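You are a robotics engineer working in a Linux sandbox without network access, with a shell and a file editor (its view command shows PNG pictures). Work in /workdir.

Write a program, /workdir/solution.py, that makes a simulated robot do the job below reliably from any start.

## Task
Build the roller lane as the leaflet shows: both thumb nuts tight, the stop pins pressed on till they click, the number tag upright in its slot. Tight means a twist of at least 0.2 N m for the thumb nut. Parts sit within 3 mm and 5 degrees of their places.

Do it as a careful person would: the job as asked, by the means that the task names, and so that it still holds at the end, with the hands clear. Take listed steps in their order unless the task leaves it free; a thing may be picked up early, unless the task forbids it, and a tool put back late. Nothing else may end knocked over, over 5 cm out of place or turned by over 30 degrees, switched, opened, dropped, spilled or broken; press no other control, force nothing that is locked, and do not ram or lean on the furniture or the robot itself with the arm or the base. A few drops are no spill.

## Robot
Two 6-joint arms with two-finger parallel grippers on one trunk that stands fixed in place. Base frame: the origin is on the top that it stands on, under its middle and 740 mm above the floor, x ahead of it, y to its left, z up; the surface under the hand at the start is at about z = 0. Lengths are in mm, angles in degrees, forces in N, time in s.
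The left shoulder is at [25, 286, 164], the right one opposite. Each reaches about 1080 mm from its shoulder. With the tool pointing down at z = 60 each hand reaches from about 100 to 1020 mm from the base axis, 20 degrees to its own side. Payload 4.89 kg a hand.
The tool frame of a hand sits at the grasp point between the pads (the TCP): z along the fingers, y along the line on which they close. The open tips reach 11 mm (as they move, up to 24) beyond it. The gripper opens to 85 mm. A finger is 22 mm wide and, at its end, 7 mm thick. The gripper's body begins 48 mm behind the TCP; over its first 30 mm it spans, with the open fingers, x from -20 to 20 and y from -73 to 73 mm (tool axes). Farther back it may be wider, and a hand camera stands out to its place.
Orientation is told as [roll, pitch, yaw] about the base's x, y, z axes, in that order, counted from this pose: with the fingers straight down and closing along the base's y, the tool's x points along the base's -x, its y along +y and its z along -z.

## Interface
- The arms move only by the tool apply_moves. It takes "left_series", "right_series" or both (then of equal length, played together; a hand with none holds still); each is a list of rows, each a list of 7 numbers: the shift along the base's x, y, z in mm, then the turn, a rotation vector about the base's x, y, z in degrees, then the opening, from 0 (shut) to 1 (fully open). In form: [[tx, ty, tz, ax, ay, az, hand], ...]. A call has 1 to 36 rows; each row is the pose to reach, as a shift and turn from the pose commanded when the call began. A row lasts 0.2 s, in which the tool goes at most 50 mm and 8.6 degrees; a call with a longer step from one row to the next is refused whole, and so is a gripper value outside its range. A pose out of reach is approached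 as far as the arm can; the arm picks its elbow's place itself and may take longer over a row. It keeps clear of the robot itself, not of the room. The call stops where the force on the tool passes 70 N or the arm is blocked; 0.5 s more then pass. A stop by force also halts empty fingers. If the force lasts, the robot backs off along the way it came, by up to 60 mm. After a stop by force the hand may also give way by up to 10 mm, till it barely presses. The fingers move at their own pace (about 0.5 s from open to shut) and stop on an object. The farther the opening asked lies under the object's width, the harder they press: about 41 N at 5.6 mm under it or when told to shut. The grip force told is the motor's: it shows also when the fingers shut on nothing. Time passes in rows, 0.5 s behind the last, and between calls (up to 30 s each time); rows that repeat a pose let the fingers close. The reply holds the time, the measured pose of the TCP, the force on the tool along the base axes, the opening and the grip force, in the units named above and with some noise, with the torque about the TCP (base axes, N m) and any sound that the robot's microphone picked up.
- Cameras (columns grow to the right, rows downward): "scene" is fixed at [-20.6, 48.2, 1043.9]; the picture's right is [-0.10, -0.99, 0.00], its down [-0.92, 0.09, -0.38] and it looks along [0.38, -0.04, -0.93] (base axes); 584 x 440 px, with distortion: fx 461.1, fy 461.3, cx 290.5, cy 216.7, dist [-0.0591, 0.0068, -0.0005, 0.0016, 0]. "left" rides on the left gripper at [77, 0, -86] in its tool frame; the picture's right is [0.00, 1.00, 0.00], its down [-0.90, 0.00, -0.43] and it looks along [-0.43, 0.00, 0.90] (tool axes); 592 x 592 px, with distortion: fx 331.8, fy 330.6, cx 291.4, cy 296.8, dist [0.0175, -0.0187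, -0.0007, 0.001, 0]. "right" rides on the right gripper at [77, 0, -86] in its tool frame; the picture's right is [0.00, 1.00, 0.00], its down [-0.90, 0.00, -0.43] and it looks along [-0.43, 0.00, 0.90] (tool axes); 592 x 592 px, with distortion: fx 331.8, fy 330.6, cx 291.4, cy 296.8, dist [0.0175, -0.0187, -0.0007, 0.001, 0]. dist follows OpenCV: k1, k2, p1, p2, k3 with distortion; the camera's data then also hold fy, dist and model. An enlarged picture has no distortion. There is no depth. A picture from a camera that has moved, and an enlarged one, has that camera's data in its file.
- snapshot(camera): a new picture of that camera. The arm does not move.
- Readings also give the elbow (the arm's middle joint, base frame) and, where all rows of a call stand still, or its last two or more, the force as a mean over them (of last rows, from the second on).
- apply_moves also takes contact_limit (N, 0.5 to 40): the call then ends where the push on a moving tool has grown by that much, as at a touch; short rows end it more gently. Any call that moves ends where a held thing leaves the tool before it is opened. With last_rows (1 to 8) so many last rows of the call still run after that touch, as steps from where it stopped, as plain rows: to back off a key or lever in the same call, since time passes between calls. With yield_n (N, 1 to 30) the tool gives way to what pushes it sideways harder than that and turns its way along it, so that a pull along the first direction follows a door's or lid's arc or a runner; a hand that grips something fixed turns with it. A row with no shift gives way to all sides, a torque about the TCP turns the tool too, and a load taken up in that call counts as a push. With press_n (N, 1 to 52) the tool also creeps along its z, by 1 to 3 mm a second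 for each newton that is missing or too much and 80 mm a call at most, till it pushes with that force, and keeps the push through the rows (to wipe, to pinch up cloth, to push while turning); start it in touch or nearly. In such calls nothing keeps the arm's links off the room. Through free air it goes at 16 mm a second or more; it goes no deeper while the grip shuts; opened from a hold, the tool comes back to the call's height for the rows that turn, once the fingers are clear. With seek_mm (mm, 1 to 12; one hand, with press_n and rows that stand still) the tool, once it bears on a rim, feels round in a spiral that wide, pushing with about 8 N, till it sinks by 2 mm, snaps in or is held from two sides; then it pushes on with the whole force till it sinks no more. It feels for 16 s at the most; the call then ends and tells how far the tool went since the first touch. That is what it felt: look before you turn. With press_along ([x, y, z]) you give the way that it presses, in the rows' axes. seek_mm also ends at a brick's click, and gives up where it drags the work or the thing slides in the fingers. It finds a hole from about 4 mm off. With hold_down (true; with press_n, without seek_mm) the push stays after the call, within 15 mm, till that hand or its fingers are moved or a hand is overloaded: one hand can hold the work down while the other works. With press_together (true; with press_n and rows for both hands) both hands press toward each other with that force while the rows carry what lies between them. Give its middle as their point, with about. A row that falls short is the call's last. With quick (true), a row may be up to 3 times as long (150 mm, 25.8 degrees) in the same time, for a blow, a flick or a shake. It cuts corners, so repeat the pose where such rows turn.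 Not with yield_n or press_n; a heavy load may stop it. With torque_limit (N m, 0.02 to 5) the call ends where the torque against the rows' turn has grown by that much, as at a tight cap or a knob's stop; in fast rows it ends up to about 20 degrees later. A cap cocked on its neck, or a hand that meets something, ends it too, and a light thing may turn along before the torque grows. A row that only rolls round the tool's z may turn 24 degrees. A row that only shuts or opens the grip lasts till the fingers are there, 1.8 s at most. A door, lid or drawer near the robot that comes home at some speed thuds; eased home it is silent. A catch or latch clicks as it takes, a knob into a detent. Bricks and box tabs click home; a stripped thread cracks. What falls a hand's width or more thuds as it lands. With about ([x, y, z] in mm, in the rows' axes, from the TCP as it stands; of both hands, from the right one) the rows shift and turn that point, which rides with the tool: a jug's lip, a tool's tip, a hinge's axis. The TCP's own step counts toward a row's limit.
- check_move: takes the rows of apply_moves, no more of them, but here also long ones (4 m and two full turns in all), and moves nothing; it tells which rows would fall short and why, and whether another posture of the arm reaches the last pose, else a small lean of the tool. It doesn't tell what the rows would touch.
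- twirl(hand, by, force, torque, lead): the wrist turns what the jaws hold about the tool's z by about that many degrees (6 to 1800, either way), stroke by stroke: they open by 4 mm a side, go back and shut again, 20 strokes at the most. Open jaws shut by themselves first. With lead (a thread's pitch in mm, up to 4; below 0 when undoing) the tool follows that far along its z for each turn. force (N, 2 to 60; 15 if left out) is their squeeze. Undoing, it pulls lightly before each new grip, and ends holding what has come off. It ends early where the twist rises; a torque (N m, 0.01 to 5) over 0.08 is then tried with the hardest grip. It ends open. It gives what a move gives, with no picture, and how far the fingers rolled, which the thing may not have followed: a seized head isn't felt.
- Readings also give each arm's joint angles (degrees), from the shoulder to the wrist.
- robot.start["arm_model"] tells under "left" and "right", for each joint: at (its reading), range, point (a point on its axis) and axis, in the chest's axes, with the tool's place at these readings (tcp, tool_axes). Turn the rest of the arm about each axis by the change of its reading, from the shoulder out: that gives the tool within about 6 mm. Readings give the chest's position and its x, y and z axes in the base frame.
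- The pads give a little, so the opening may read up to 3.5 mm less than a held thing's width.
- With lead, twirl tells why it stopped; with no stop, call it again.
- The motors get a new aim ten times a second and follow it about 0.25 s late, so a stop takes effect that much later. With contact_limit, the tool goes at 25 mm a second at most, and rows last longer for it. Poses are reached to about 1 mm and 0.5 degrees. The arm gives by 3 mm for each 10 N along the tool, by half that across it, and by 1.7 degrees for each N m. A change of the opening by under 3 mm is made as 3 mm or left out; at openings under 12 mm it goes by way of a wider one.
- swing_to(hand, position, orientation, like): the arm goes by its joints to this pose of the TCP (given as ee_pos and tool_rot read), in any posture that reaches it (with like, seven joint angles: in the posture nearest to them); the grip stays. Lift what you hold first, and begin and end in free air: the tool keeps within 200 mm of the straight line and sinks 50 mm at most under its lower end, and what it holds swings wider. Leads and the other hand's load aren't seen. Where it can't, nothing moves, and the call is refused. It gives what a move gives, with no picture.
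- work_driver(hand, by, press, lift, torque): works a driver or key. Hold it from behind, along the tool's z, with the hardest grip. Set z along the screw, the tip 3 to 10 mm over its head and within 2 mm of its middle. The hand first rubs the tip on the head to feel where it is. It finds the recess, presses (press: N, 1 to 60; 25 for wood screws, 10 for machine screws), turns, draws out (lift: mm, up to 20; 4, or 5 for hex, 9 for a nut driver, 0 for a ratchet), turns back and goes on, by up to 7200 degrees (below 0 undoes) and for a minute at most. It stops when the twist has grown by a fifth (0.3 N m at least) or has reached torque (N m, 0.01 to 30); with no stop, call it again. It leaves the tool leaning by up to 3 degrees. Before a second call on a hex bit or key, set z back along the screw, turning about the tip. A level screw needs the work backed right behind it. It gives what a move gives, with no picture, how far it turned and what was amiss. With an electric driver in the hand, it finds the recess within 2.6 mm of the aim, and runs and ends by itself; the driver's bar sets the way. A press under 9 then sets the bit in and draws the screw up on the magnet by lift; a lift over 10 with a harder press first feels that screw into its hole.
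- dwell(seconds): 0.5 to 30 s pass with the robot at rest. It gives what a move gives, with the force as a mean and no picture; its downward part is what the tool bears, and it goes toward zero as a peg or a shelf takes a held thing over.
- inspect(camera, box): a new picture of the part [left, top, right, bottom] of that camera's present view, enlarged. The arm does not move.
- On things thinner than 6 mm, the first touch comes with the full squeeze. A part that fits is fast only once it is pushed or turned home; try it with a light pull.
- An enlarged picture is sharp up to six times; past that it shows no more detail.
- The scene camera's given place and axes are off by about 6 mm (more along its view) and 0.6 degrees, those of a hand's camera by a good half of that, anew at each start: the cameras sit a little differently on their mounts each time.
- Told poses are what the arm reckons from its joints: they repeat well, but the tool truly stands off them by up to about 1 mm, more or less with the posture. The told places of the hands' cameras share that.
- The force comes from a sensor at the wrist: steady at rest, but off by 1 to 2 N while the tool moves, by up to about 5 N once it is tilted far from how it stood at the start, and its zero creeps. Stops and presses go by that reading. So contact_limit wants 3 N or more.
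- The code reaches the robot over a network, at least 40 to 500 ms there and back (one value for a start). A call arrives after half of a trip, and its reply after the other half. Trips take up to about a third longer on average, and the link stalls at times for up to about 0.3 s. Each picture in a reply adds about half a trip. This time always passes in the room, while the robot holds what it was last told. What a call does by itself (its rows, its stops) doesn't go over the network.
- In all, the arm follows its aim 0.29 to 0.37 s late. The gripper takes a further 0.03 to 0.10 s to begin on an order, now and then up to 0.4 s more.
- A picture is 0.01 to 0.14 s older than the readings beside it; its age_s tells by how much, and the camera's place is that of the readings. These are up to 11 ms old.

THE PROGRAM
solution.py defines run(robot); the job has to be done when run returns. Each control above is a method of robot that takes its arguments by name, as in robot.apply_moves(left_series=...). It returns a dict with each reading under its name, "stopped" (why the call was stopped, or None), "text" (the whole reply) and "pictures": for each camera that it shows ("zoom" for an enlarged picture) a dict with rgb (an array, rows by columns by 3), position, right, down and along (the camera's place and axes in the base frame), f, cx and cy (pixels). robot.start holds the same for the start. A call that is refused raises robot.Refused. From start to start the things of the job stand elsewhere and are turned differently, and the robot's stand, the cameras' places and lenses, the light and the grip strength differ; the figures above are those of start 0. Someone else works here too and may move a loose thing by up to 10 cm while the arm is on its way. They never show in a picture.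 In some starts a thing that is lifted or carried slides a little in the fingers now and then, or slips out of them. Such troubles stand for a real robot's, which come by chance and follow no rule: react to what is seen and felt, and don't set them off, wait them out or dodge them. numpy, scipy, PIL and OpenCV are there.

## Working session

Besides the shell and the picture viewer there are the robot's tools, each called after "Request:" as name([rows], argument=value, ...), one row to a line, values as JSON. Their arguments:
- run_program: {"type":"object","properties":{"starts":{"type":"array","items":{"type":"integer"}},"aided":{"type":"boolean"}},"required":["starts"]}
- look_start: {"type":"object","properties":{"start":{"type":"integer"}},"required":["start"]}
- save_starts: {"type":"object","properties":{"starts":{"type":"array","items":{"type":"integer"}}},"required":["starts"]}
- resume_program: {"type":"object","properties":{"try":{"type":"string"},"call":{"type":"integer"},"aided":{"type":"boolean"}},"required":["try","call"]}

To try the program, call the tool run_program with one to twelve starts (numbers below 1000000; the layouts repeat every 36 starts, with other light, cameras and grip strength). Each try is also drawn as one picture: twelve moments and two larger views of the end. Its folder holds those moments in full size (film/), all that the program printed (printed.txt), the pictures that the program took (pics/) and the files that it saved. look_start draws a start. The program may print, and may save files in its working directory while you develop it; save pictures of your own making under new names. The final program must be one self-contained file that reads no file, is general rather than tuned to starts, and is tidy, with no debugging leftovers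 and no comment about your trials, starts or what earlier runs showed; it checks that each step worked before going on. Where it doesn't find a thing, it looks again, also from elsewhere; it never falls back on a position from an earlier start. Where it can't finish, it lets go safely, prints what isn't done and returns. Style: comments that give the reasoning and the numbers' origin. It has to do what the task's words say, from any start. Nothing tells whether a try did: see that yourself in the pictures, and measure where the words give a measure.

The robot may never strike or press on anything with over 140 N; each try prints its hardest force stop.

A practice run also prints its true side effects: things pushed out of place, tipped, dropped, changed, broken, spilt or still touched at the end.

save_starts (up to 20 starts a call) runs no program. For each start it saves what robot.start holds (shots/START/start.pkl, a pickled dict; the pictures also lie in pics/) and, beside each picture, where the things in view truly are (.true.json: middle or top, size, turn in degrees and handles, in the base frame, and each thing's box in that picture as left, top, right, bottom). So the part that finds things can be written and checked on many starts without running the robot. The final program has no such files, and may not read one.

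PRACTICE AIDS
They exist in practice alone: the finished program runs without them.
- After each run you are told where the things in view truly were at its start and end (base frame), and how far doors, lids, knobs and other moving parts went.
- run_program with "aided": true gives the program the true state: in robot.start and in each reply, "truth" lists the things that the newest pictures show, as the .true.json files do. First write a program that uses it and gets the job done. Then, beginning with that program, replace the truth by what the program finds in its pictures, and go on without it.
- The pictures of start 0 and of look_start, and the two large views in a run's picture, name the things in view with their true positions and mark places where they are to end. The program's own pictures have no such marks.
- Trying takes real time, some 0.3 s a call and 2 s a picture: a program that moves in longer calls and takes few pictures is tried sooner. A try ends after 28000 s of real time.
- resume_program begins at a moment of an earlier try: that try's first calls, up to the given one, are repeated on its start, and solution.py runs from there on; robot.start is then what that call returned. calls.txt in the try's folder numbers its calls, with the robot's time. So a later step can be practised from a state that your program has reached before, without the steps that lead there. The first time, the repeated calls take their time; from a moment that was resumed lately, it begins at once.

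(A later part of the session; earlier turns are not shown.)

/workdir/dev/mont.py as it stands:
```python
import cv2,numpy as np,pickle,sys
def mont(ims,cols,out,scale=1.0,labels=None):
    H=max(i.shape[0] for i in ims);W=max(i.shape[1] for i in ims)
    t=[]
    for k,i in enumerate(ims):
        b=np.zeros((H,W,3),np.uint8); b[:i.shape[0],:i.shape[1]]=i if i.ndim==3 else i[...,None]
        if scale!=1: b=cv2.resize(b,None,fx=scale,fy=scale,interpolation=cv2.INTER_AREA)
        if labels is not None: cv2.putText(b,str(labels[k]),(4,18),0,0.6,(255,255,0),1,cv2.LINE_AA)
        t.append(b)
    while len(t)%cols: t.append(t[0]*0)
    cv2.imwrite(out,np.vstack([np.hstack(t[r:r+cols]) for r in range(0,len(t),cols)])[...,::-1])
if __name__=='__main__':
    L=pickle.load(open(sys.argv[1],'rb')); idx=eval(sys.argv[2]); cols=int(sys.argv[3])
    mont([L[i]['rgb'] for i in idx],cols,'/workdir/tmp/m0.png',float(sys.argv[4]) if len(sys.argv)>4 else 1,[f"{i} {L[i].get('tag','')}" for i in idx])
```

```bash
cd /workdir && cat src/f_room.py src/g_plan.py
```

```text
# ----------------------------------------------------------------------------------------------
# The room: what the arms keep clear of, and routes between postures.
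# ----------------------------------------------------------------------------------------------

CELL = 5.0
GRID_X, GRID_Y = np.arange(-200, 900, CELL), np.arange(-1000, 900, CELL)
GRID = np.stack(np.meshgrid(GRID_X, GRID_Y, [0.0], indexing="ij"), -1)[:, :, 0]
LEVELS = np.r_[30:130:10, 150, 175, 200, 240, 280]  # a leaflet is 265 high
NO_LOAD = np.zeros((0, 4))


class Room:
    def __init__(self, arms):
        self.arms = arms
        self.things = []  # the kit's things that have been found
        self.wall = 630.0  # until it is seen: no nearer than the leaflet's stand
        self.set_heights(np.full(GRID.shape[:2], LEVELS[-1]))

    def set_heights(self, heights):
        """Keep, for each level, how far each cell is from foreign things that reach that level."""
        self.heights = heights
        lower = np.r_[0, LEVELS[:-1]]
        cells = [cv2.distanceTransform((heights <= h).astype(np.uint8), cv2.DIST_L2, 5) for h in lower]
        self.clutter = np.clip(np.stack(cells, -1) - 0.5, 0, 200) * CELL

    def map_out(self, views):
        """Whatever is neither bare mat nor part of the kit is in the way."""
        def disc(mm):
            return cv2.getStructuringElement(cv2.MORPH_ELLIPSE, (round(mm / CELL),) * 2)

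        def opened(mask, kernel):
            return cv2.morphologyEx(mask.astype(np.uint8), cv2.MORPH_OPEN, kernel) > 0

        mat = opened(np.max([view.lookup(("mat",), GRID)[0] for view in views], 0) > 0.6, disc(15))
        self.wall = GRID_X[mat.sum(1) > 10].max()  # the table's far edge
        table = np.zeros(mat.shape, np.uint8)
        cv2.fillConvexPoly(table, cv2.convexHull(cv2.findNonZero(mat.astype(np.uint8))), 1)
        # Just beyond the table's near and right edges there is air.
        air = (table == 0) & (cv2.dilate(table, disc(405)) > 0) & (GRID[..., :2] < 0).any(-1)
        free = mat | air | (norm(GRID) < 75)
        for arm in self.arms:
            free |= norm(GRID[..., :2] - arm.shoulder[:2]) < 105
        for thing in self.things:
            if thing.at is not None:  # with the strip that it hides or shades
                free |= thing.covers(GRID, 6 + 0.5 * thing.shape.high[2])
        # Slim things lie low. Broad ones, and what no view shows, may be as high as a leaflet.
        taken = cv2.medianBlur((~free).astype(np.uint8), 3)
        heights = np.where(opened(taken, disc(55)), LEVELS[-1], 30 * cv2.dilate(taken, disc(15)))
        # Only leaflets reach back that far from a straight front, and they lean back by 25 degrees.
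        depth = np.zeros(mat.shape)
        for i in range(1, len(depth)):
            depth[i] = (depth[i - 1] + CELL) * taken[i]
        leaflets = opened(taken, np.ones((round(175 / CELL), 1), np.uint8)) & (GRID[..., 0] > self.wall - 260)
        self.set_heights(np.where(leaflets, np.minimum(heights, depth / np.tan(np.radians(25))), heights))
        for arm in self.arms:
            self.choose_parking(arm)

    def choose_parking(self, arm):
        """Turn the idle arm back only as far as its shoulder, 100 mm over the table, sweeps freely."""
        for bearing in np.arange(arm.parked[0], FARTHEST_BACK - 1, -5):
            q = np.r_[bearing, FOLDED, 0]
            a, b, radius = arm.links(q)[1][1]
            if self.from_clutter(np.linspace(a[0], b[0], 3)[1:]).min() < radius + 20:
                break
            arm.parked = q

    def from_clutter(self, points):
        """Distance of points from the wall and from foreign things."""
        i = np.clip(np.round((points[:, 0] - GRID_X[0]) / CELL).astype(int), 0, len(GRID_X) - 1)
        j = np.clip(np.round((points[:, 1] - GRID_Y[0]) / CELL).astype(int), 0, len(GRID_Y) - 1)
        over = np.maximum(points[:, 2:] - LEVELS, 0).astype(np.float32)
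        return np.minimum(np.sqrt((self.clutter[i, j] ** 2 + over ** 2).min(1)), self.wall - points[:, 0])

    def from_things(self, points, without=()):
        """Distance of points from the table, the post's bracket and the kit."""
        best = points[:, 2].copy()
        low = np.flatnonzero(best < 200)
        solids = [(BRACKET, np.eye(4))] + [(t.shape, t.at) for t in self.things if t.at is not None and t not in without]
        for shape, T in solids:
            local = apply(inv(T), points[low])
            near = ((local > shape.low - 65) & (local < shape.high + 65)).all(1)
            if near.any():
                best[low[near]] = np.minimum(best[low[near]], shape.distance(local[near]))
        return best

    def clearance(self, arm, q, opening, load=NO_LOAD, without=(), other_parked=True):
        """For each posture, the mm to spare toward the robot itself, the kit, and foreign things.

        The robot ends its rows up to 30 mm short of the arm's own links (42 for the wrist), 25 mm
        short of the other arm and 15 mm short of the post, so these margins are taken off."""
        tools, rods = arm.links(q)
        balls = np.vstack([hand_balls(opening), load])
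        hand = np.einsum("nij,kj->nki", tools[:, :3, :3], balls[:, :3]) + tools[:, None, :3, 3]

        def beads(some):
            return (np.concatenate([np.linspace(a, b, 6, axis=1) for a, b, _ in some], 1),
                    np.repeat([r for _, _, r in some], 6))

        def spare(points, sizes, others, margin):
            return np.min([(rod_distance(points, np.reshape(a, (-1, 1, 3)), np.reshape(b, (-1, 1, 3)))
                            - sizes).min(1) - r for a, b, r in others], 0) - margin

        other = next(a for a in self.arms if a is not arm)
        far_tool, far_rods = other.links(other.parked if other_parked else other.q)
        far_rods.append((apply(far_tool[0], (0, 0, -200)), apply(far_tool[0], (0, 0, -50)), 100))
        links, wrists, held = beads(rods[2:]), beads(rods[5:]), (hand, balls[:, 3])
        body = np.min([spare(*held, rods[:3], 30), spare(*wrists, rods[:3], 42), spare(*held, rods[4:5], 15),
                       spare(*held, POST, 15), spare(*links, POST, 25),
                       spare(*held, far_rods, 25), spare(*links, far_rods, 30)], 0)
        points, sizes = np.concatenate([hand, wrists[0]], 1), np.r_[balls[:, 3], wrists[1]]
        distances = self.from_things(points.reshape(-1, 3), without), self.from_clutter(points.reshape(-1, 3))
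        return np.stack([body] + [(d.reshape(len(tools), -1) - sizes).min(1) for d in distances], -1)

    def route(self, arm, goal, opening, load=NO_LOAD, without=()):
        """Postures that lead to the goal posture through free air, or None."""
        def spare(q):
            return self.clearance(arm, q, opening, load, without, other_parked=False)

        ends = np.array([arm.q, goal])
        at_ends = spare(ends)

        def free(way):
            for step in (12, 2):
                q = sweep([arm.q, *way], step)
                # These margins cover the corners that the arm cuts. Ends that are nearer to something
                # have to be left at once: by 1 mm more for each degree on the way.
                apart = np.abs(q[:, None] - ends).max(-1)[..., None]
                if (spare(q) < np.minimum((8, 25, 25), (at_ends - 3 + apart * (0.3, 1, 1)).min(1))).any():
                    return False
            return True

        def ways():
            yield [goal]
            tools = arm.links(ends)[0]
            for height in (40, 100, 180, 260, 340):
                top = min(tools[:, 2, 3]) + height
                lifted = arm.joints([raised(T, max(top - T[2, 3], 0)) for T in tools])
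                lifted = [q for q in lifted if not np.isnan(q).any()]
                yield [*lifted, goal]
                # Turning the hand before, or after, the way across keeps a long load off the post.
                yield from ([*lifted[:1], np.r_[np.mean(ends[:, :5], 0), q[5]], *lifted[1:], goal] for q in ends)
            folded = [np.r_[q[0], FOLDED, q[5]] for q in ends]
            yield from ([folded[0], goal], [folded[1], goal], [*folded, goal])
            random = np.random.default_rng(0)
            for _ in range(300):
                via = np.linspace(*ends, 4)[1:3] + random.normal(0, (20, 15, 20, 20, 15, 30)) - (0, 10, 10, 20, 0, 0)
                yield [*np.clip(via, JOINT_LOW, JOINT_HIGH), goal]

        return next((way for way in ways() if free(way)), None)
# ----------------------------------------------------------------------------------------------
# Choosing an arm and a grip.
# ----------------------------------------------------------------------------------------------

TILTS = (0, 10, -10, 20, -20, 30, -30, 40, -40)  # about the closing line, to reach beside the robot's own links
CRUISE = 80.0  # a carried thing's underside passes 14 mm over the studs, the highest part of the kit
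# Least clearance toward the robot, the kit and foreign things. The first and last may be below
# zero, since the robot's margins are mostly smaller than allowed for and the map errs to safety.
LEAST = np.array([-15, 0, -10])


class Grip:
    """A way to hold a kind of thing; `tool` is the tool's pose in the thing's own axes."""

    def __init__(self, kind, tilt=0, spin=0, slide=0, rise=0):
        self.kind = kind
        self.width = kind.size[1 if spin else 0]
        self.opening = self.width + kind.slack
        self.cost = abs(tilt) / 10 + abs(slide) / 30 + rise / 4 + spin / 45
        axes = tool_axes(90 + spin, tilt)
        height = max(kind.tips + rise, kind.floor + 11 * abs(np.sin(np.radians(tilt))))  # a finger is 22 mm wide
        self.tool = pose((0, slide, height) - tip_depth(self.width) * axes[:, 2], axes)

    def load(self):
        """Balls in tool axes along the held thing."""
        low, high = self.kind.shape.low, self.kind.shape.high
        radius = min((high - low)[::2]) / 2
        ys = np.linspace(low[1] + radius, high[1] - radius, int((high[1] - low[1]) / 20) + 1)
        return np.c_[apply(inv(self.tool), [(0, y, low[2] + radius) for y in ys]), np.full(len(ys), radius)]


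def grips(kind, tilts=TILTS):
    every = [Grip(kind, tilt, *way) for tilt in tilts for way in [(0, 0, 0), *kind.others]]
    return sorted(every, key=lambda grip: grip.cost)


def lift_for(kind, at):
    return max(CRUISE + kind.rest - at[2, 3], 25)


@dataclass
class Plan:
    cost: float
    arm: Arm
    thing: Thing
    grip: Grip
    start: np.ndarray  # the thing's pose where it lies, turned as the grip needs it
    end: np.ndarray  # and where it is to go


class Planner:
    def __init__(self, room):
        self.room = room
        self.barred = []  # (arm, tool pose) that the robot has turned down

    def costs(self, arm, thing, places, grip, lift=True):
        """What it costs to come down on the thing at each of these poses; infinite if the hand can't."""
        heights = np.linspace(0, lift_for(thing.kind, places[0]), 4) if lift else (0, thing.kind.entry)
        q = arm.joints([raised(P @ grip.tool, h) for P in places for h in heights]).reshape(len(places), -1, 6)
        cost = np.full(len(places), np.inf)
        reached = np.ptp(q, axis=1).max(1) < 60
        for by, T in self.barred:
            if by is arm:
                reached &= [np.hypot(*gap(P @ grip.tool, T)) > 8 for P in places]
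        if reached.any():
            spare = self.room.clearance(arm, q[reached].reshape(-1, 6), grip.opening, without=[thing])
            spare = spare.reshape(-1, len(heights), 3).min(1)
            cramped = np.maximum((20, 6, 8) - spare, 0) @ (1 / 8, 1 / 2, 1 / 4) + abs(q[reached, 0, 5]) / 400
            cost[reached] = np.where((spare > LEAST).all(1), cramped, np.inf)
        return cost

    def best_turn(self, arm, thing, at, grip):
        places = [at @ turn(z=angle) for angle in thing.kind.turns]
        cost = self.costs(arm, thing, places, grip)
        return cost.min(), places[cost.argmin()]

    def direct(self, things, target, arms, tilts=TILTS, source=None):
        """The cheapest way to take one of the things to the target in one grip, or None.

        arms: {arm: what using it costs}."""
        best = None
        for grip in grips(things[0].kind, tilts):
            for arm, extra in arms.items():
                if best and best.cost <= grip.cost + extra:
                    continue
                second, end = self.best_turn(arm, things[0], target, grip)
                for thing in things if second < np.inf else ():
                    first, start = self.best_turn(arm, thing, thing.at if source is None else source, grip)
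                    cost = first + second + grip.cost + extra
                    if cost < (best.cost if best else np.inf):
                        best = Plan(cost, arm, thing, grip, start, end)
        return best

    def stroke(self, arm, nut, at):
        """The widest range of yaws (from, to) through which the upright hand can turn a nut there."""
        yaws = np.arange(-360, 361, 5)
        grip = Grip(NUT)
        places = [flat(*at[:3, 3], yaw) for yaw in yaws]
        free = np.isfinite(self.costs(arm, nut, places, grip, lift=False))
        wrist = arm.joints([P @ grip.tool for P in places])[:, 5]
        best, begin = (0, 0), 0
        for k in range(len(yaws)):
            if not free[k] or not abs(wrist[k] - wrist[k - 1]) < 10:
                begin = k + (not free[k])
            elif yaws[k] - yaws[begin] > best[1] - best[0]:
                best = yaws[begin], yaws[k]
        return best
```

```bash
cd /workdir && cat src/h_eyes.py src/k_job.py
```

```text
# ----------------------------------------------------------------------------------------------
# Finding and measuring things with the hands' cameras.
# ----------------------------------------------------------------------------------------------

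# Overviews from 500 mm up, as the camera's x and y and the tool's yaw and pitch. Each shows the
# half of the table below it that the gripper doesn't hide; the second set fills in from other sides.
OVERVIEWS = [{"left": [(330, -100, -90, 25), (330, 200, -90, 25), (410, 330, 0, 22), (380, 250, 90, 25)],
              "right": [(340, -400, -90, 25), (340, -330, 90, 25), (330, 30, 90, 25)]},
             {"left": [(450, 100, 0, 22), (300, 100, 180, 22), (330, 380, -90, 25)],
              "right": [(410, -330, 0, 22), (450, -100, 0, 22), (300, -330, 180, 22)]}]


class Trouble(Exception):
    """Something didn't work out; the message tells what was seen or felt."""


class Eyes:
    def __init__(self, robot):
        self.robot = robot
        self.arms = [Arm(robot, "left"), Arm(robot, "right")]
        self.room = Room(self.arms)
        self.things = self.room.things
        self.frame = None

    def travel(self, arm, goal, load=NO_LOAD, without=()):
        """Through free air to a tool pose or a posture."""
        q = goal if goal.ndim == 1 else arm.joints(goal)[0]
        way = None if np.isnan(q).any() else self.room.route(arm, q, arm.asked, load, without)
        if way is None:
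            raise Trouble(f"no free way for the {arm.name} arm")
        if not arm.swing(way):
            raise Trouble(f"the {arm.name} arm didn't arrive ({arm.stopped or 'a row fell short'})")

    def make_way_for(self, arm):
        other = next(a for a in self.arms if a is not arm)
        if np.abs(other.q - other.parked)[:5].max() > 3:
            self.travel(other, np.r_[other.parked[:5], other.q[5]])

    def look(self, arm):
        picture = self.robot.snapshot(camera=arm.name)["pictures"][arm.name]
        blockers = [(hand_shape(arm.opening), arm.at)]
        blockers += [rod_shape(*rod) for rod in POST + [rod for a in self.arms for rod in a.links(a.q)[1]]]
        return View(picture, arm.mount_error, blockers, arm.mat, self.things)

    def overviews(self, places):
        views = []
        for arm in self.arms:
            self.make_way_for(arm)
            own = []
            for x, y, yaw, pitch in places[arm.name]:
                axes = tool_axes(yaw, pitch)
                try:
                    self.travel(arm, pose((x, y, 500) - axes @ arm.camera[:3, 3], axes))
                except Trouble:
                    continue
                own.append(self.look(arm))
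            if own and arm.mat is None:
                arm.mat = mat_colour(own)
            for view in own:
                view.mat = arm.mat
            views += own
        return views

    def survey(self):
        for arm in self.arms:
            arm.go(raised(arm.at, max(440 - arm.at[2, 3], 0)), opening=0)
        views = []
        for places in OVERVIEWS:
            views += self.overviews(places)
            missing = self.find_kit(views)
            if not missing:
                self.room.map_out(views)
                return
        raise Trouble("not found: " + ", ".join(missing))

    def find_kit(self, views):
        """Find all things of the kit in overviews; returns the names of those that aren't there."""
        self.things.clear()

        def patches(kind, near, radius, count, least):
            found = spot(views, kind.colour, kind.size, kind.level, near, radius, self.things)
            return [flat(x, y, 0, yaw) for score, x, y, yaw in itertools.islice(found, count) if score > least]

        def best_fit(shape, guesses):
            T, _ = max((search(views, shape, T, (12, 12, 0, 0, 0, 3), (3, 3, 1, 1, 1, 1)) for T in guesses),
                       key=lambda found: found[1])
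            return fit(views, shape, T, (5, 5, 0, 0, 0, 2), (4, 3, 2))[0]

        middle = np.array([300.0, -200.0])  # of the part of the table that both arms share
        trays = patches(ROLLER_TRAY, middle, 700, 1, 0.6)
        if not trays:
            return [ROLLER_TRAY.name]
        tray = Thing(ROLLER_TRAY, best_fit(TRAY, trays))
        self.things.append(tray)
        # The frame's origin lies 27.5 mm off its middle, and it may point either way.
        frames = [T @ turn(z=angle) @ shift(27.5) for T in patches(LANE, middle, 700, 3, 0.4) for angle in (0, 180)]
        if not frames:
            return [LANE.name]
        self.frame = Thing(LANE, best_fit(FRAME, frames))
        self.things.append(self.frame)
        missing = []
        for kind, count in ((HOLDER, 1), (READER, 1), (RAIL, 2), (BAR, 1), (NUT, 2), (PIN, 2)):
            found = patches(kind, self.frame.at[:3, 3], 650, count, 0.35)
            self.things += [Thing(kind, T) for T in found]
            missing += [kind.name] * (count - len(found))
        if not missing:
            self.fill(next(t for t in self.things if t.kind is HOLDER), [(TAG, shift(0, 0, HOLDER.holds))])
            slots = [shift(x, 0, ROLLER_TRAY.holds) for x in TRAY_SLOTS]
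            darkest = np.argmax([share(views, "black", tray.at @ slot, (10, 80), 9) for slot in slots])
            self.fill(tray, [(BRAKE if k == darkest else ROLLER, slot) for k, slot in enumerate(slots)])
        return missing

    def fill(self, carrier, contents):
        for kind, place in contents:
            self.things.append(Thing(kind, carrier.at @ place))
            self.things[-1].carrier = carrier

    def shift_with_contents(self, carrier, T):
        for thing in self.things:
            if thing.carrier is carrier:
                thing.at = T @ inv(carrier.at) @ thing.at
        carrier.at = T

    def around(self, arm, target, distance, count, load=NO_LOAD, without=()):
        """Postures, turned far from each other, that show the target well clear of the fingers."""
        sight = arm.camera[:3, :3] @ unit(np.array([0, -0.3, 1]))  # a third of the way up from the middle
        axes = np.array([tool_axes(yaw, pitch) for pitch in (-10, 10, 30) for yaw in range(0, 360, 15)])
        postures = arm.joints([pose(target - Q @ (arm.camera[:3, 3] + distance * sight), Q) for Q in axes])
        free = np.flatnonzero(~np.isnan(postures).any(1))
        if len(free):
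            free = free[(self.room.clearance(arm, postures[free], arm.asked, load, without) > (12, 30, 30)).all(1)]
        postures, axes = postures[free], axes[free].reshape(-1, 9)
        chosen = [np.argmin(norm(postures - arm.q))] if len(free) else []
        while len(chosen) < min(count, len(free)):
            chosen.append(np.argmax(np.min([norm(axes - axes[k]) for k in chosen], 0)))
        return postures[chosen]

    def calibrate(self, arm):
        """The camera sits some mm off its told place. That shifts the frame differently in pictures
        from different sides, so five of them give both the camera's true place and the frame's."""
        views, matches = [], []
        for q in sorted(self.around(arm, apply(self.frame.at, (-30, 0, 30)), 270, 5), key=lambda q: q[5]):
            self.travel(arm, q)
            view = self.look(arm).among_things(but=self.frame)
            T, _ = search([view], FRAME, self.frame.at, (15, 15, 20, 0, 0, 2), (3, 3, 4, 1, 1, 1))
            T, _ = fit([view], FRAME, T, (4, 4, 6, 0.5, 0.5, 1))
            views.append(view)
            matches.append(view.match(FRAME, T, 1.0))

        def misses(values):
            for view in views:
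                view.at = view.told @ nudge(values[:6])
            return np.concatenate([v.misses(m, self.frame.at @ nudge(values[6:])) for v, m in zip(views, matches)])

        values = np.zeros(12)
        for reach in (30, 10, 3, 2, 1.5, 1):
            weights = np.concatenate([m[3] for m in matches])
            values = settle(misses, weights, values, (4, 4, 8, 0.5, 0.5, 0.5, 8, 8, 1, 0.15, 0.15, 2), reach / 3)
            misses(values)
            if reach < 10:
                matches = [view.match(FRAME, self.frame.at @ nudge(values[6:]), reach / 2) for view in views]
        T = self.frame.at @ nudge(values[6:])
        arm.mount_error, arm.table = nudge(values[:6]), T[2, 3]
        self.shift_with_contents(self.frame, flat(*T[:3, 3], yaw_of(T)))

    def measure(self, view, thing, T, span, spin):
        """The pose of a thing that stands near T, by its edges, and the share of them that fit."""
        spin = 0 if thing.kind.round else spin
        view = view.among_things(but=thing)
        T, _ = search([view], thing.shape, T, (span, span, 0, 0, 0, spin), (1, 1, 1, 1, 1, 1))
        return fit([view], thing.shape, T, (2, 2, 0.5, 0, 0, spin / 2), (1.5, 1, 0.7))

    def recognise(self, view, thing, T, span, spin):
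        """Take the thing to stand near T if both its edges and its colour are there."""
        kind = thing.kind
        T, quality = self.measure(view, thing, T, span, spin)
        colour = share([view], kind.colour, T, np.multiply(kind.size, 0.7), thing.shape.high[2])
        self.note("recognise", kind.name, quality=quality, colour=colour)
        if quality < 0.3 or colour < 0.2:
            return False
        self.shift_with_contents(thing, T)
        return True

    def pick_out(self, arm, view, thing, radius):
        """Find a thing in one picture: where it was, or else by its colour within this radius."""
        kind = thing.kind
        if thing.carrier:
            return self.pick_out(arm, view, thing.carrier, radius) and self.recognise(view, thing, thing.at, 5, 2)
        height = arm.table + kind.rest
        if self.recognise(view, thing, flat(*thing.at[:2, 3], height, yaw_of(thing.at)), 12, 6):
            return True
        taken = [t for t in self.things if thing not in (t, t.carrier)]
        found = spot([view], kind.colour, kind.size, kind.level, thing.at[:3, 3], radius, taken)
        return any(self.recognise(view, thing, flat(x, y, height, yaw), 6, 6) for _, x, y, yaw in itertools.islice(found, 3))

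    def locate(self, arm, thing):
        """Measure a thing from where the hand is, or else from higher up and other sides."""
        if self.pick_out(arm, self.look(arm), thing, 130):  # someone may move it by 100 mm
            return
        for q in self.around(arm, thing.at[:3, 3], 340, 3):
            self.travel(arm, q)
            if self.pick_out(arm, self.look(arm), thing, 300):
                return
        raise Trouble(f"the {thing.kind.name} isn't to be seen")

    def locate_frame(self, view):
        T, quality = self.measure(view, self.frame, self.frame.at, 4, 1)
        self.shift_with_contents(self.frame, T)
        return quality

    def in_hand(self, view, arm, thing, held):
        """The held thing's pose in tool axes. Between the pads it can only slide and swivel."""
        T, quality = fit([view], thing.shape, arm.at @ held, (0.3, 0.7, 0.3, 0.3, 0.1, 0.3), (1.5, 1, 0.7))
        self.note("hand0", quality, _six(inv(arm.at @ held) @ T))
        T2, _ = search([view], thing.shape, arm.at @ held, (0, 8, 8, 12, 0, 0), (1, 1, 1, 2, 1, 1))
        T2, quality2 = fit([view], thing.shape, T2, (0.3, 1.5, 1.5, 2, 0.1, 0.3), (1.5, 1, 0.7))
        self.note("hand1", quality2, _six(inv(arm.at @ held) @ T2))
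        if quality2 > quality + 0.1:
            T, quality = T2, quality2
        return inv(arm.at) @ T, quality


# ----------------------------------------------------------------------------------------------
# The job.
# ----------------------------------------------------------------------------------------------

class Job(Eyes):
    def __init__(self, robot):
        super().__init__(robot)
        self.planner = Planner(self.room)
        self.arm = self.arms[1]  # the one used last

    def choose(self, kind, place):
        things = [t for t in self.things if t.kind is kind and not t.placed]
        target = self.frame.at @ place
        extra = {arm: 0 if arm is self.arm else 1.5 if arm.table is not None else 3 for arm in self.arms}
        plan = self.planner.direct(things, target, extra, (0,) if kind is NUT else TILTS)
        if plan is None:
            raise Trouble("no grip reaches both the part and its place")
        return plan

    def take_over(self, arm):
        self.make_way_for(arm)
        self.arm = arm
        if arm.table is None:
            self.calibrate(arm)

    def pick(self, plan):
        arm, thing, grip = plan.arm, plan.thing, plan.grip
        lift = lift_for(thing.kind, plan.start)
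        arm.asked = grip.opening
        self.travel(arm, raised(plan.start @ grip.tool, lift))
        thing.at = plan.start
        self.locate(arm, thing)
        mm, degrees = gap(plan.start, thing.at)
        if mm > 15 or degrees > 10:
            raise Trouble("the part has been moved")
        T = thing.at @ grip.tool
        self.travel(arm, raised(T, lift)) if gap(arm.at, raised(T, lift))[0] > 30 else None
        above = thing.shape.high[2] - thing.kind.tips + 6
        arm.go(raised(T, lift))
        arm.trim(raised(T, above))
        if not arm.go(raised(arm.aim, -above), step=4, contact_limit=8):
            arm.go(raised(T, lift))
            raise Trouble("the fingers met something")
        arm.grip(max(grip.width - 8, 0))
        if abs(arm.opening - grip.width + 1) > 3.5:
            opening = arm.opening
            arm.grip(grip.opening)
            arm.go(raised(T, lift))
            raise Trouble(f"the fingers shut to {opening:.0f} mm")
        held = inv(arm.at) @ thing.at
        held[1, 3] = 0  # the fingers centre it
        thing.carrier = None
        arm.go(raised(T, lift), step=20)
        return held

    def put(self, plan, held):
        arm, thing, grip, kind = plan.arm, plan.thing, plan.grip, plan.thing.kind
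        place = inv(self.frame.at) @ plan.end
        lift = lift_for(kind, plan.end) + 15
        self.travel(arm, raised(plan.end @ inv(held), lift), grip.load(), [thing])
        for attempt in range(3):
            thing.at = arm.at @ held
            view = self.look(arm)
            held, _ = self.in_hand(view, arm, thing, held)
            thing.at = arm.at @ held
            self.locate_frame(view)
            T = self.frame.at @ place @ inv(held)
            arm.go(raised(T, lift))
            arm.trim(raised(T, kind.entry + 4))
            arm.go(raised(arm.aim, -kind.entry - 7), step=1.5, contact_limit=6)
            proud = arm.at[2, 3] - T[2, 3]
            self.note("put", kind.name, proud=proud, stopped=bool(arm.stopped), force=arm.force)
            if kind is PIN and proud < kind.entry - 2:
                arm.send([arm.aim] * 15, press_n=30)
                self.note("press", arm.at[2, 3] - T[2, 3], tail(arm.text))
                break
            if kind is NUT and proud < kind.entry + 0.5:
                for _ in range(4):
                    arm.read(self.robot.twirl(hand=arm.name, by=1800, force=15, torque=0.3, lead=1))
                    arm.aim = arm.at
                    self.note("twirl", arm.at[2, 3] - T[2, 3], tail(arm.text), arm.stopped)
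                    if arm.stopped:
                        break
                break
            if proud < 1.5:
                break
            arm.go(raised(T, lift))
        else:
            raise Trouble("it doesn't go in")
        arm.grip(grip.opening)
        thing.at, thing.placed, thing.carrier = self.frame.at @ place, True, self.frame
        arm.go(raised(arm.aim, lift), step=20)

    def step(self, kind, place):
        for attempt in range(3):
            plan = self.choose(kind, place)
            if plan.arm.table is None:
                self.take_over(plan.arm)
                plan = self.choose(kind, place)
            self.take_over(plan.arm)
            try:
                held = self.pick(plan)
            except Trouble:
                continue
            return self.put(plan, held)
        raise Trouble("no pick")

    def note(self, *args, **more):
        pass


def run(robot):
    job = Job(robot)
    job.survey()
    for kind, place in STEPS:
        job.step(kind, place)


def tail(text):
    return text.split("chest axes")[-1].partition("\n")[2]
```

```bash
cd /workdir && cat dev/lib.py dev/tail.py dev/hooks.py dev/ov.py dev/t6.py; ls runs shots
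```

```text
import pickle,sys,time,glob,json,os
for f in sorted(glob.glob('/workdir/src/[a-y]_*.py')): exec(compile(open(f).read(),f,'exec'))
sys.path.insert(0,'/workdir/dev')
from mont import mont
class Fake:
    def __init__(s,n): s.start=pickle.load(open(f'/workdir/shots/{n}/start.pkl','rb'))
def truth_of(s):
    """all true things of a layout, merged from the saved shots and aided surveys"""
    out=[]
    def add(ts):
        for t in ts:
            if not any(o['name']==t['name'] and norm(np.array(o['centre'])-t['centre'])<6 for o in out): out.append(t)
    for f in glob.glob(f'/workdir/shots/{s%36}/pics/*.true.json'): add(json.load(open(f))['things'])
    for f in glob.glob(f'/workdir/runs/01[2-4]_start{s}/log.pkl'):
        for p in pickle.load(open(f,'rb')): add(p['truth'] or [])
    return out
def survey_views(s,run='012'):
    rb=Fake(s%36); L,R=Arm(rb,'left'),Arm(rb,'right')
    log=pickle.load(open(f'/workdir/runs/{run}_start{s}/log.pkl','rb')); V=[]
    for p in log:
        rods=POST+L.links(p['q'][0])[1]+R.links(p['q'][1])[1]
        v=View(p,blockers=[(hand_shape(p['opening']),p['tool'])]+[rod_shape(*r) for r in rods]); v.hand=p['hand']; V.append(v)
    for h in('left','right'):
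        m=mat_colour([v for v in V if v.hand==h])
        for v in V:
            if v.hand==h: v.mat=m
    return V
def paint(v):
    c=v.colours(); v.lookup('mat',np.zeros((1,1,3)))
    pal={'mat':(0,120,0),'black':(60,0,60),'white':(255,255,255),'yellow':(255,255,0),'orange':(255,140,0),'red':(255,0,0),'blue':(0,0,255)}
    im=sum(c[k][...,None]*np.array(p) for k,p in pal.items())+np.clip(1-sum(c[k] for k in pal),0,1)[...,None]*128
    return np.where(v._clear[...,None]>.5,np.clip(im,0,255),v.rgb).astype(np.uint8)
def true_room(s):
    rb=Fake(s%36); room=Room([Arm(rb,'left'),Arm(rb,'right')]); T=truth_of(s)
    K={k.name:k for k in (READER,BRAKE,ROLLER,RAIL,NUT,BAR,PIN,TAG)}
    h=np.zeros(GRID.shape[:2]); room.wall=730
    for t in T:
        c=t['centre']; n=t['name']
        if n=='lane frame': room.frame=Thing(LANE,flat(c[0],c[1],0,t['yaw'])@shift(27.5)); room.things.append(room.frame)
        elif n=='leaflet':
            l=apply(inv(flat(c[0],c[1],0,t['yaw']+90)),GRID); h=np.where((abs(l[...,1])<215)&(l[...,0]>-101),np.minimum(280,(l[...,0]+101)*2.14),0); room.wall=c[0]+125
        elif n in K:
            k=K[n]; z={BRAKE:23.5,ROLLER:23.5,TAG:6}.get(k,0)
            room.things.append(Thing(k,flat(c[0],c[1],z,t['yaw']+(90 if k in(RAIL,TAG) else 0))))
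            if k is TAG: room.things.append(Thing(HOLDER,flat(c[0],c[1],0,t['yaw']+90)))
    rs=[t for t in room.things if t.kind in(BRAKE,ROLLER)]
    if len(rs)==6: room.things.append(Thing(ROLLER_TRAY,flat(*np.mean([t.at[:2,3] for t in rs],0),0,yaw_of(rs[0].at))))
    room.set_heights(h)
    for a in room.arms: a.parked=np.r_[-165,FOLDED,0]
    return room
KINDS={k.name:k for k in (LANE,ROLLER_TRAY,HOLDER,READER,BRAKE,ROLLER,RAIL,NUT,BAR,PIN,TAG)}
def _six(T): return np.r_[T[:3,3],rotvec(T)]
np.set_printoptions(precision=2,suppress=True,linewidth=200)
def load_log(run):
    L=pickle.load(open(f'/workdir/runs/{run}/log.pkl','rb'))
    for p in L: p['rgb']=cv2.imdecode(p['rgb'],1)
    return L
_A=[Arm(Fake(0),'left'),Arm(Fake(0),'right')]
def view_of(p,without=(),mount=None):
    rods=POST+_A[0].links(p['q'][0])[1]+_A[1].links(p['q'][1])[1]
    v=View(p,p['mount'] if mount is None else mount,[(hand_shape(p['opening']),p['tool'])]+[rod_shape(*r) for r in rods],p['mat'])
    v.things=[Thing(KINDS[n],T) for n,T,_ in p['things']]
    return v


# ---- development only ----
import pickle, time, os, traceback
_LOG=[]; _T0=time.process_time(); _TR={}
np.set_printoptions(precision=2,suppress=True,linewidth=200)
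def _say(*a):
    open('notes.txt','a').write(' '.join(str(round(float(x),2)) if isinstance(x,(float,np.floating)) else str(x) for x in a)+'\n')
class _Rb:
    def __init__(s,r): s._r=r; s.start=r.start; s.n=0; s.clock=0; s.last=None
    def __getattr__(s,k):
        f=getattr(s._r,k)
        if not callable(f): return f
        if k=='Refused': return f
        def g(**kw):
            r=f(**kw); s.n+=1; s.last=r; s.clock=r.get('clock',s.clock)
            if r.get('stopped') and not kw.get('contact_limit') and k=='apply_moves': _say('   STOP call',s.n,r['stopped'])
            return r
        return g
def _note(self,*a,**k): _say('  [%d %.0fs]'%(self.robot.n,self.robot.clock),*a,*[f'{x}={np.round(v,2) if isinstance(v,(float,np.ndarray,np.floating)) else v}' for x,v in k.items()])
Job.note=_note
_look=Eyes.look
def look(self,arm,*a,**k):
    v=_look(self,arm,*a,**k); r=self.robot.last
    p=dict(r['pictures'][arm.name]); p.update(hand=arm.name,tool=arm.at,q=[x.q for x in self.arms],opening=arm.opening,truth=r.get('truth'),mount=arm.mount_error,mat=arm.mat,table=arm.table,
        things=[(t.kind.name,None if t.at is None else t.at.copy(),t.placed) for t in self.things],n=self.robot.n,fits=[],tag=traceback.extract_stack()[-2].name)
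    v.log=p; p['i']=len(_LOG); _LOG.append(p); return v
Eyes.look=look
_SH={id(k.shape):k.name for k in (LANE,ROLLER_TRAY,HOLDER,READER,ROLLER,RAIL,NUT,BAR,PIN,TAG)}
_fit=fit
def fit(views,shape,T,*a,**k):
    R,q=_fit(views,shape,T,*a,**k)
    if len(views)==1:
        v=views[0]; v.log['fits'].append((_SH.get(id(shape)),R,q,v.visible_edges(shape,R)[1]))
    return R,q
def _wrap(cls,name,show):
    f=getattr(cls,name)
    def g(self,*a,**k):
        try: r=f(self,*a,**k)
        except Trouble as e: _note(self,name,'TROUBLE',e); raise
        try: o=show(self,r,*a,**k)
        except Exception as e: o=('show failed',repr(e))
        if o is not None: _note(self,name,*o)
        return r
    setattr(cls,name,g)
def _six(T): return np.r_[T[:3,3],rotvec(T)]
def _err(name,T,shape):
    tr=[t for t in (_LOG[-1]['truth'] or []) if t['name'].endswith(name.split()[-1])]
    c=apply(T,(shape.low+shape.high)/2)
    if not tr: return ''
    t=min(tr,key=lambda t:norm(c-t['centre'])); return 'err %s'%(c-t['centre']).round(1)
_wrap(Eyes,'survey',lambda s,r:([int(a.parked[0]) for a in s.arms],s.room.wall,'cpu %.0f'%(time.process_time()-_T0)))
_wrap(Eyes,'calibrate',lambda s,r,arm:(arm.name,_six(arm.mount_error),arm.table,_err('frame',s.frame.at,FRAME),[round(p['fits'][-1][2],2) for p in _LOG[-5:]]))
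_wrap(Eyes,'locate',lambda s,r,arm,t:('#%d'%_LOG[-1]['i'],t.kind.name,_err(t.kind.name,t.at,t.shape)))
_wrap(Eyes,'locate_frame',lambda s,r,v:(r,s.frame.at[:3,3],yaw_of(s.frame.at)))
_wrap(Eyes,'in_hand',lambda s,r,v,arm,t,held:('#%d'%_LOG[-1]['i'],r[1],_six(inv(held)@r[0]),_err(t.kind.name,arm.at@r[0],t.shape)))
_wrap(Job,'choose',lambda s,r,kind,place:('=====',kind.name,r.arm.name,'cost',r.cost,'tilt',round(angle_between(r.grip.tool[:3,2],-EZ))))
_wrap(Job,'put',lambda *a:None)
_wrap(Job,'pick',lambda s,r,plan:('opening',plan.arm.opening,_six(plan.grip.tool@r)))
_run=run
def run(robot):
    try: _run(_Rb(robot))
    except Exception: _say(traceback.format_exc()); print(traceback.format_exc().strip().split('\n')[-1])
    finally:
        _say('cpu',time.process_time()-_T0)
        for p in _LOG: p['rgb']=cv2.imencode('.jpg',p['rgb'],[cv2.IMWRITE_JPEG_QUALITY,98,cv2.IMWRITE_JPEG_SAMPLING_FACTOR,cv2.IMWRITE_JPEG_SAMPLING_FACTOR_444])[1]
        pickle.dump(_LOG,open('log.pkl','wb'))
# python3 dev/ov.py run "[idx]" cols scale [crop x0,y0,x1,y1] [raw]
import sys,pickle,cv2,numpy as np
sys.path.insert(0,'/workdir/dev')
from mont import mont
L=pickle.load(open(f'/workdir/runs/{sys.argv[1]}/log.pkl','rb')); idx=eval(sys.argv[2]); cols=int(sys.argv[3]); sc=float(sys.argv[4])
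crop=eval(sys.argv[5]) if len(sys.argv)>5 else (0,0,592,592); raw=len(sys.argv)>6
ims=[]
for i in idx:
    p=L[i]; im=cv2.imdecode(p['rgb'],1)[crop[1]:crop[3],crop[0]:crop[2]]
    im=(np.clip(im/np.percentile(im,99.5),0,1)**0.75*255).astype(np.uint8)
    im=cv2.resize(im,None,fx=sc,fy=sc,interpolation=cv2.INTER_CUBIC if sc>1 else cv2.INTER_AREA)
    last={f[0]:f for f in p['fits']}
    for k,f in enumerate(() if raw else last.values()):
        for u in (f[3]-crop[:2]+.5)*sc-.5: cv2.circle(im,tuple(int(x) for x in (u*16).round()),12,(255,0,0) if f[0]=='frame' else (255,0,255),-1,cv2.LINE_8,4)
    ims.append(im)
mont(ims,cols,'/workdir/tmp/m0.png',1,[f"{i} {L[i]['tag']} "+' '.join('%.2f'%f[2] for f in L[i]['fits']) for i in idx])
exec(open('/workdir/dev/lib.py').read())
for s in eval(sys.argv[1]):
    room=true_room(s); P=Planner(room); out=[]; t0=time.time(); last=room.arms[0]
    for kind,goal in STEPS:
        G=room.frame.at@goal; c=[t for t in room.things if t.kind is kind and not t.placed]
        if not c: out.append(kind.name.split()[-1][:3]+'?'); continue
        p=P.direct(c,G,{a:0 if a is last else 1.5 for a in room.arms},(0,) if kind is NUT else TILTS)
        ex=''
        if kind is NUT: ex='[%s]'%','.join(str(int(np.ptp(P.stroke(a,c[0],G)))) for a in room.arms)
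        if p:
            th=p.thing; tilt=round(angle_between(p.grip.tool[:3,2],-EZ)); last=p.arm
            out.append(p.arm.name[0].upper()+(str(tilt) if tilt else '')+('s' if p.grip.cost>tilt/10+.1 else '')+('(%.0f)'%p.cost if p.cost>7 else '')+ex)
        else:
            th=c[0]; can=lambda at:''.join(a.name[0] for a in room.arms if any(P.best_turn(a,th,at,g)[0]<1e9 for g in grips(kind)))
            out.append('!%s:%s>%s'%(kind.name.split()[-1],can(th.at),can(G))+ex)
        th.at=G; th.placed=True
    print(s,' '.join(out).replace('[335,335]','').replace('[340,335]','').replace('[335,340]','').replace('[340,340]',''),'%.0fs'%(time.time()-t0),flush=True)
runs:
003_start0
004_start0
005_start0
006_start0
007_start0
008_start0
009_start0
009_start1
010_start0
010_start7
011_start7
012_start0
012_start1
012_start11
012_start16
012_start18
012_start2
012_start3
012_start32
012_start4
012_start5
012_start8
012_start9
013_start7
014_start0
015_start1
015_start2
015_start3
015_start4
015_start5
015_start6
015_start7
015_start8
016_start1
016_start2
016_start3
016_start4
016_start5
016_start6

shots:
0
1
10
11
12
13
14
15
16
17
18
19
2
20
21
22
23
24
25
26
27
28
29
3
30
31
32
33
34
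35
4
5
6
7
8
9
```

View /workdir/start0/pics/000_scene.png

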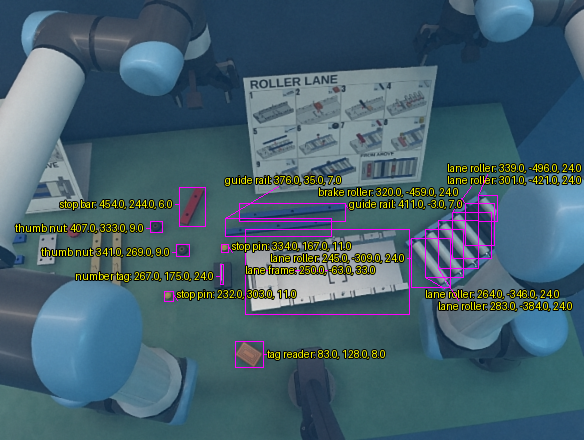

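```bash
cd /workdir && grep -n -A16 "===== thumb nut" runs/016_start1/notes.txt | cut -c1-220 | head -50; sed -n 252,264p runs/016_start1/calls.txt | cut -c1-260; ls runs/016_start1
```

```text
91:  [240 389s] choose ===== thumb nut right cost 0.01 tilt 0
92-  [242 392s] recognise thumb nut quality=0.65 colour=0.9599999785423279
93-  [242 392s] locate #30 thumb nut err [-0.5  1.3 -1.4]
94-  [252 406s] pick opening 25.7 [ 0.    0.18 -0.17  0.3  -0.4   0.1 ]
95-  [254 408s] hand0 0.7 [-0.06  0.18 -0.01  0.01 -0.    0.  ]
96-  [254 408s] hand1 0.74 [-0.06  0.56 -0.08  1.18 -0.    0.  ]
97-  [254 408s] in_hand #31 0.7 [-0.06  0.18 -0.01  0.01 -0.    0.  ] err [ 0.8  0.8 -1.2]
98-  [254 408s] locate_frame 0.58 [312.8  -48.11  -1.36] -89.45
99-  [261 418s] put thumb nut proud=12.41 stopped=True force=[0.2 0.3 1.3]
100-  [262 438s] twirl 8.81 fingers rolled: 150.0
101-strokes: 2
102-stopped: the grip shut on nothing the grip shut on nothing
103:  [265 442s] choose ===== thumb nut right cost 0.04 tilt 0
104-  [267 444s] recognise thumb nut quality=0.47 colour=0.800000011920929
105-  [267 444s] locate #32 thumb nut err [ 0.1  0.4 -1.5]
106-  [277 458s] pick opening 26.1 [-0.   -0.55 -0.45  0.    0.1   0.1 ]
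107-  [279 461s] hand0 0.72 [-0.69  0.42  0.06  0.   -0.02  0.  ]
108-  [279 461s] hand1 0.7 [-0.64  1.42 -0.98  0.73 -0.02 -0.  ]
109-  [279 461s] in_hand #33 0.72 [-0.69  0.42  0.06  0.   -0.02  0.  ] err [ 0.6  0.3 -1.2]
110-  [279 461s] locate_frame 0.83 [311.98 -48.15  -0.86] -89.25
111-  [286 470s] put thumb nut proud=6.4 stopped=True force=[ 0.1 -0.3  0.4]
112-  [287 535s] twirl 3.2 fingers rolled: 1050.0
113-strokes: 7 None
114-  [288 595s] twirl 0.5 fingers rolled: 900.0
115-strokes: 6 None
116-  [289 629s] twirl 0.7 fingers rolled: 227.0
117-strokes: 4
118-stopped: the twist at the wrist rose to the torque asked for the twist at the wrist rose to the torque asked for
119-  [292 633s] choose ===== stop bar right cost 2.67 tilt 0
252 405.5 s apply_moves
253 408.5 s apply_moves
254 408.6 s snapshot
255 410.0 s apply_moves
256 411.2 s apply_moves
257 412.4 s apply_moves
258 413.5 s apply_moves
259 414.7 s apply_moves
260 415.8 s apply_moves
261 417.6 s apply_moves
262 438.3 s twirl
263 439.7 s apply_moves
264 440.8 s apply_moves
calls.txt
film
film.png
log.pkl
notes.txt
pics
printed.txt
solution.py
```

```bash
cd /workdir && grep -h -B3 -A6 "STOP" runs/016_start3/notes.txt runs/016_start6/notes.txt | cut -c1-260
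```

```text
  [186 312s] choose ===== guide rail right cost 2.99 tilt 0
  [188 316s] recognise guide rail quality=0.96 colour=0.8299999833106995
  [188 316s] locate #26 guide rail err [-0.4  0.5 -1. ]
   STOP call 198 stopped in row 5 (right hand): the held thing left the tool; the commanded pose is now the measured one
  [198 329s] pick opening 5.3 [ 0.    0.52 -0.58  0.3  -0.3   0.11]
  [200 331s] hand0 0.23 [-0.03  0.27 -0.06  0.06 -0.    0.07]
  [200 331s] hand1 0.37 [-0.09 -7.3  -5.43  7.44  0.01 -0.14]
  [200 331s] in_hand #27 0.37 [-0.09 -7.3  -5.43  7.44  0.01 -0.14] err [-187.7  -37.3   89.6]
  [200 331s] locate_frame 0.67 [294.52  78.31  -0.76] -84.84
  [207 342s] put guide rail proud=11.08 stopped=True force=[-0.9  0.2  0.3]
--
  [178 310s] recognise roller tray quality=0.72 colour=1.0
  [178 310s] recognise lane roller quality=0.89 colour=0.9800000190734863
  [178 310s] locate #24 lane roller err [-0.3 -0.8 -1.1]
   STOP call 188 stopped in row 5 (right hand): the held thing left the tool; the commanded pose is now the measured one
  [188 326s] pick opening 12.8 [ 0.    0.07 -0.79 -0.2   0.3   0.06]
  [190 328s] hand0 0.17 [ 0.12  0.3  -0.01  0.02 -0.    0.11]
  [190 328s] hand1 0.29 [-0.   -3.26 -0.26 -0.76 -0.   -0.  ]
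  [190 328s] in_hand #25 0.29 [-0.   -3.26 -0.26 -0.76 -0.   -0.  ] err [-15.7 -43.1  70.7]
  [190 328s] locate_frame 0.82 [215.46 -36.2   -0.91] -105.81
  [197 339s] put lane roller proud=-2.66 stopped=False force=[ 0.   0.2 -0.3]
--
  [329 875s] choose ===== stop pin right cost 0.01 tilt 0
  [331 878s] recognise stop pin quality=0.86 colour=0.9200000166893005
  [331 878s] locate #36 stop pin err [ 0.7 -0.3 -0.8]
   STOP call 341 stopped in row 6 (right hand): the held thing left the tool; the commanded pose is now the measured one
  [341 893s] pick opening 7.6 [ 0.    0.03  0.71 -0.1  -0.2   0.1 ]
  [343 896s] hand0 0.25 [ 0.04  0.73  0.09 -0.03  0.   -0.  ]
  [343 896s] hand1 0.3 [-0.13 -5.7  -6.67  3.21 -0.01 -0.  ]
  [343 896s] in_hand #37 0.25 [ 0.04  0.73  0.09 -0.03  0.   -0.  ] err [-248.1 -167.5   95.3]
  [343 896s] locate_frame 0.81 [214.34 -36.44  -1.28] -105.95
  [350 908s] put stop pin proud=-3.18 stopped=False force=[-0.2  0.2 -0.2]
```

```bash
cd /workdir && python3 dev/ov.py 016_start1 "[31,33]" 2 1.3
```

```text
(no output)
```

View /workdir/tmp/m0.png

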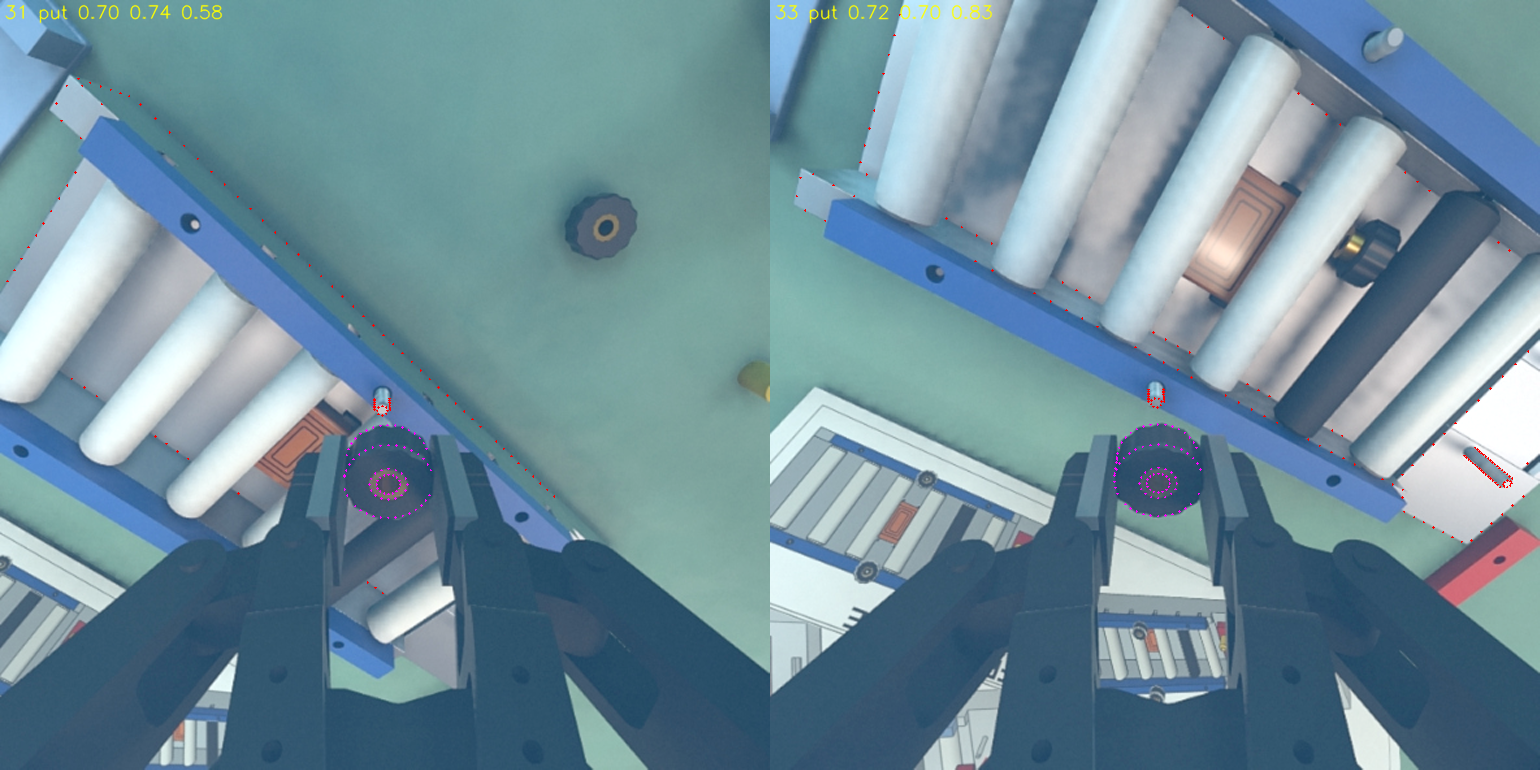

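```bash
cd /workdir && python3 dev/ov.py 016_start1 "[31,33]" 2 5 "(240,285,360,405)" raw && cp tmp/m0.png tmp/m1.png && python3 dev/ov.py 016_start1 "[31,33]" 2 5 "(240,285,360,405)" && python3 -c "
import cv2,numpy as np
a=cv2.imread('/workdir/tmp/m1.png');b=cv2.imread('/workdir/tmp/m0.png');cv2.imwrite('/workdir/tmp/m0.png',np.vstack([a,b]))"
```

```text
(no output)
```

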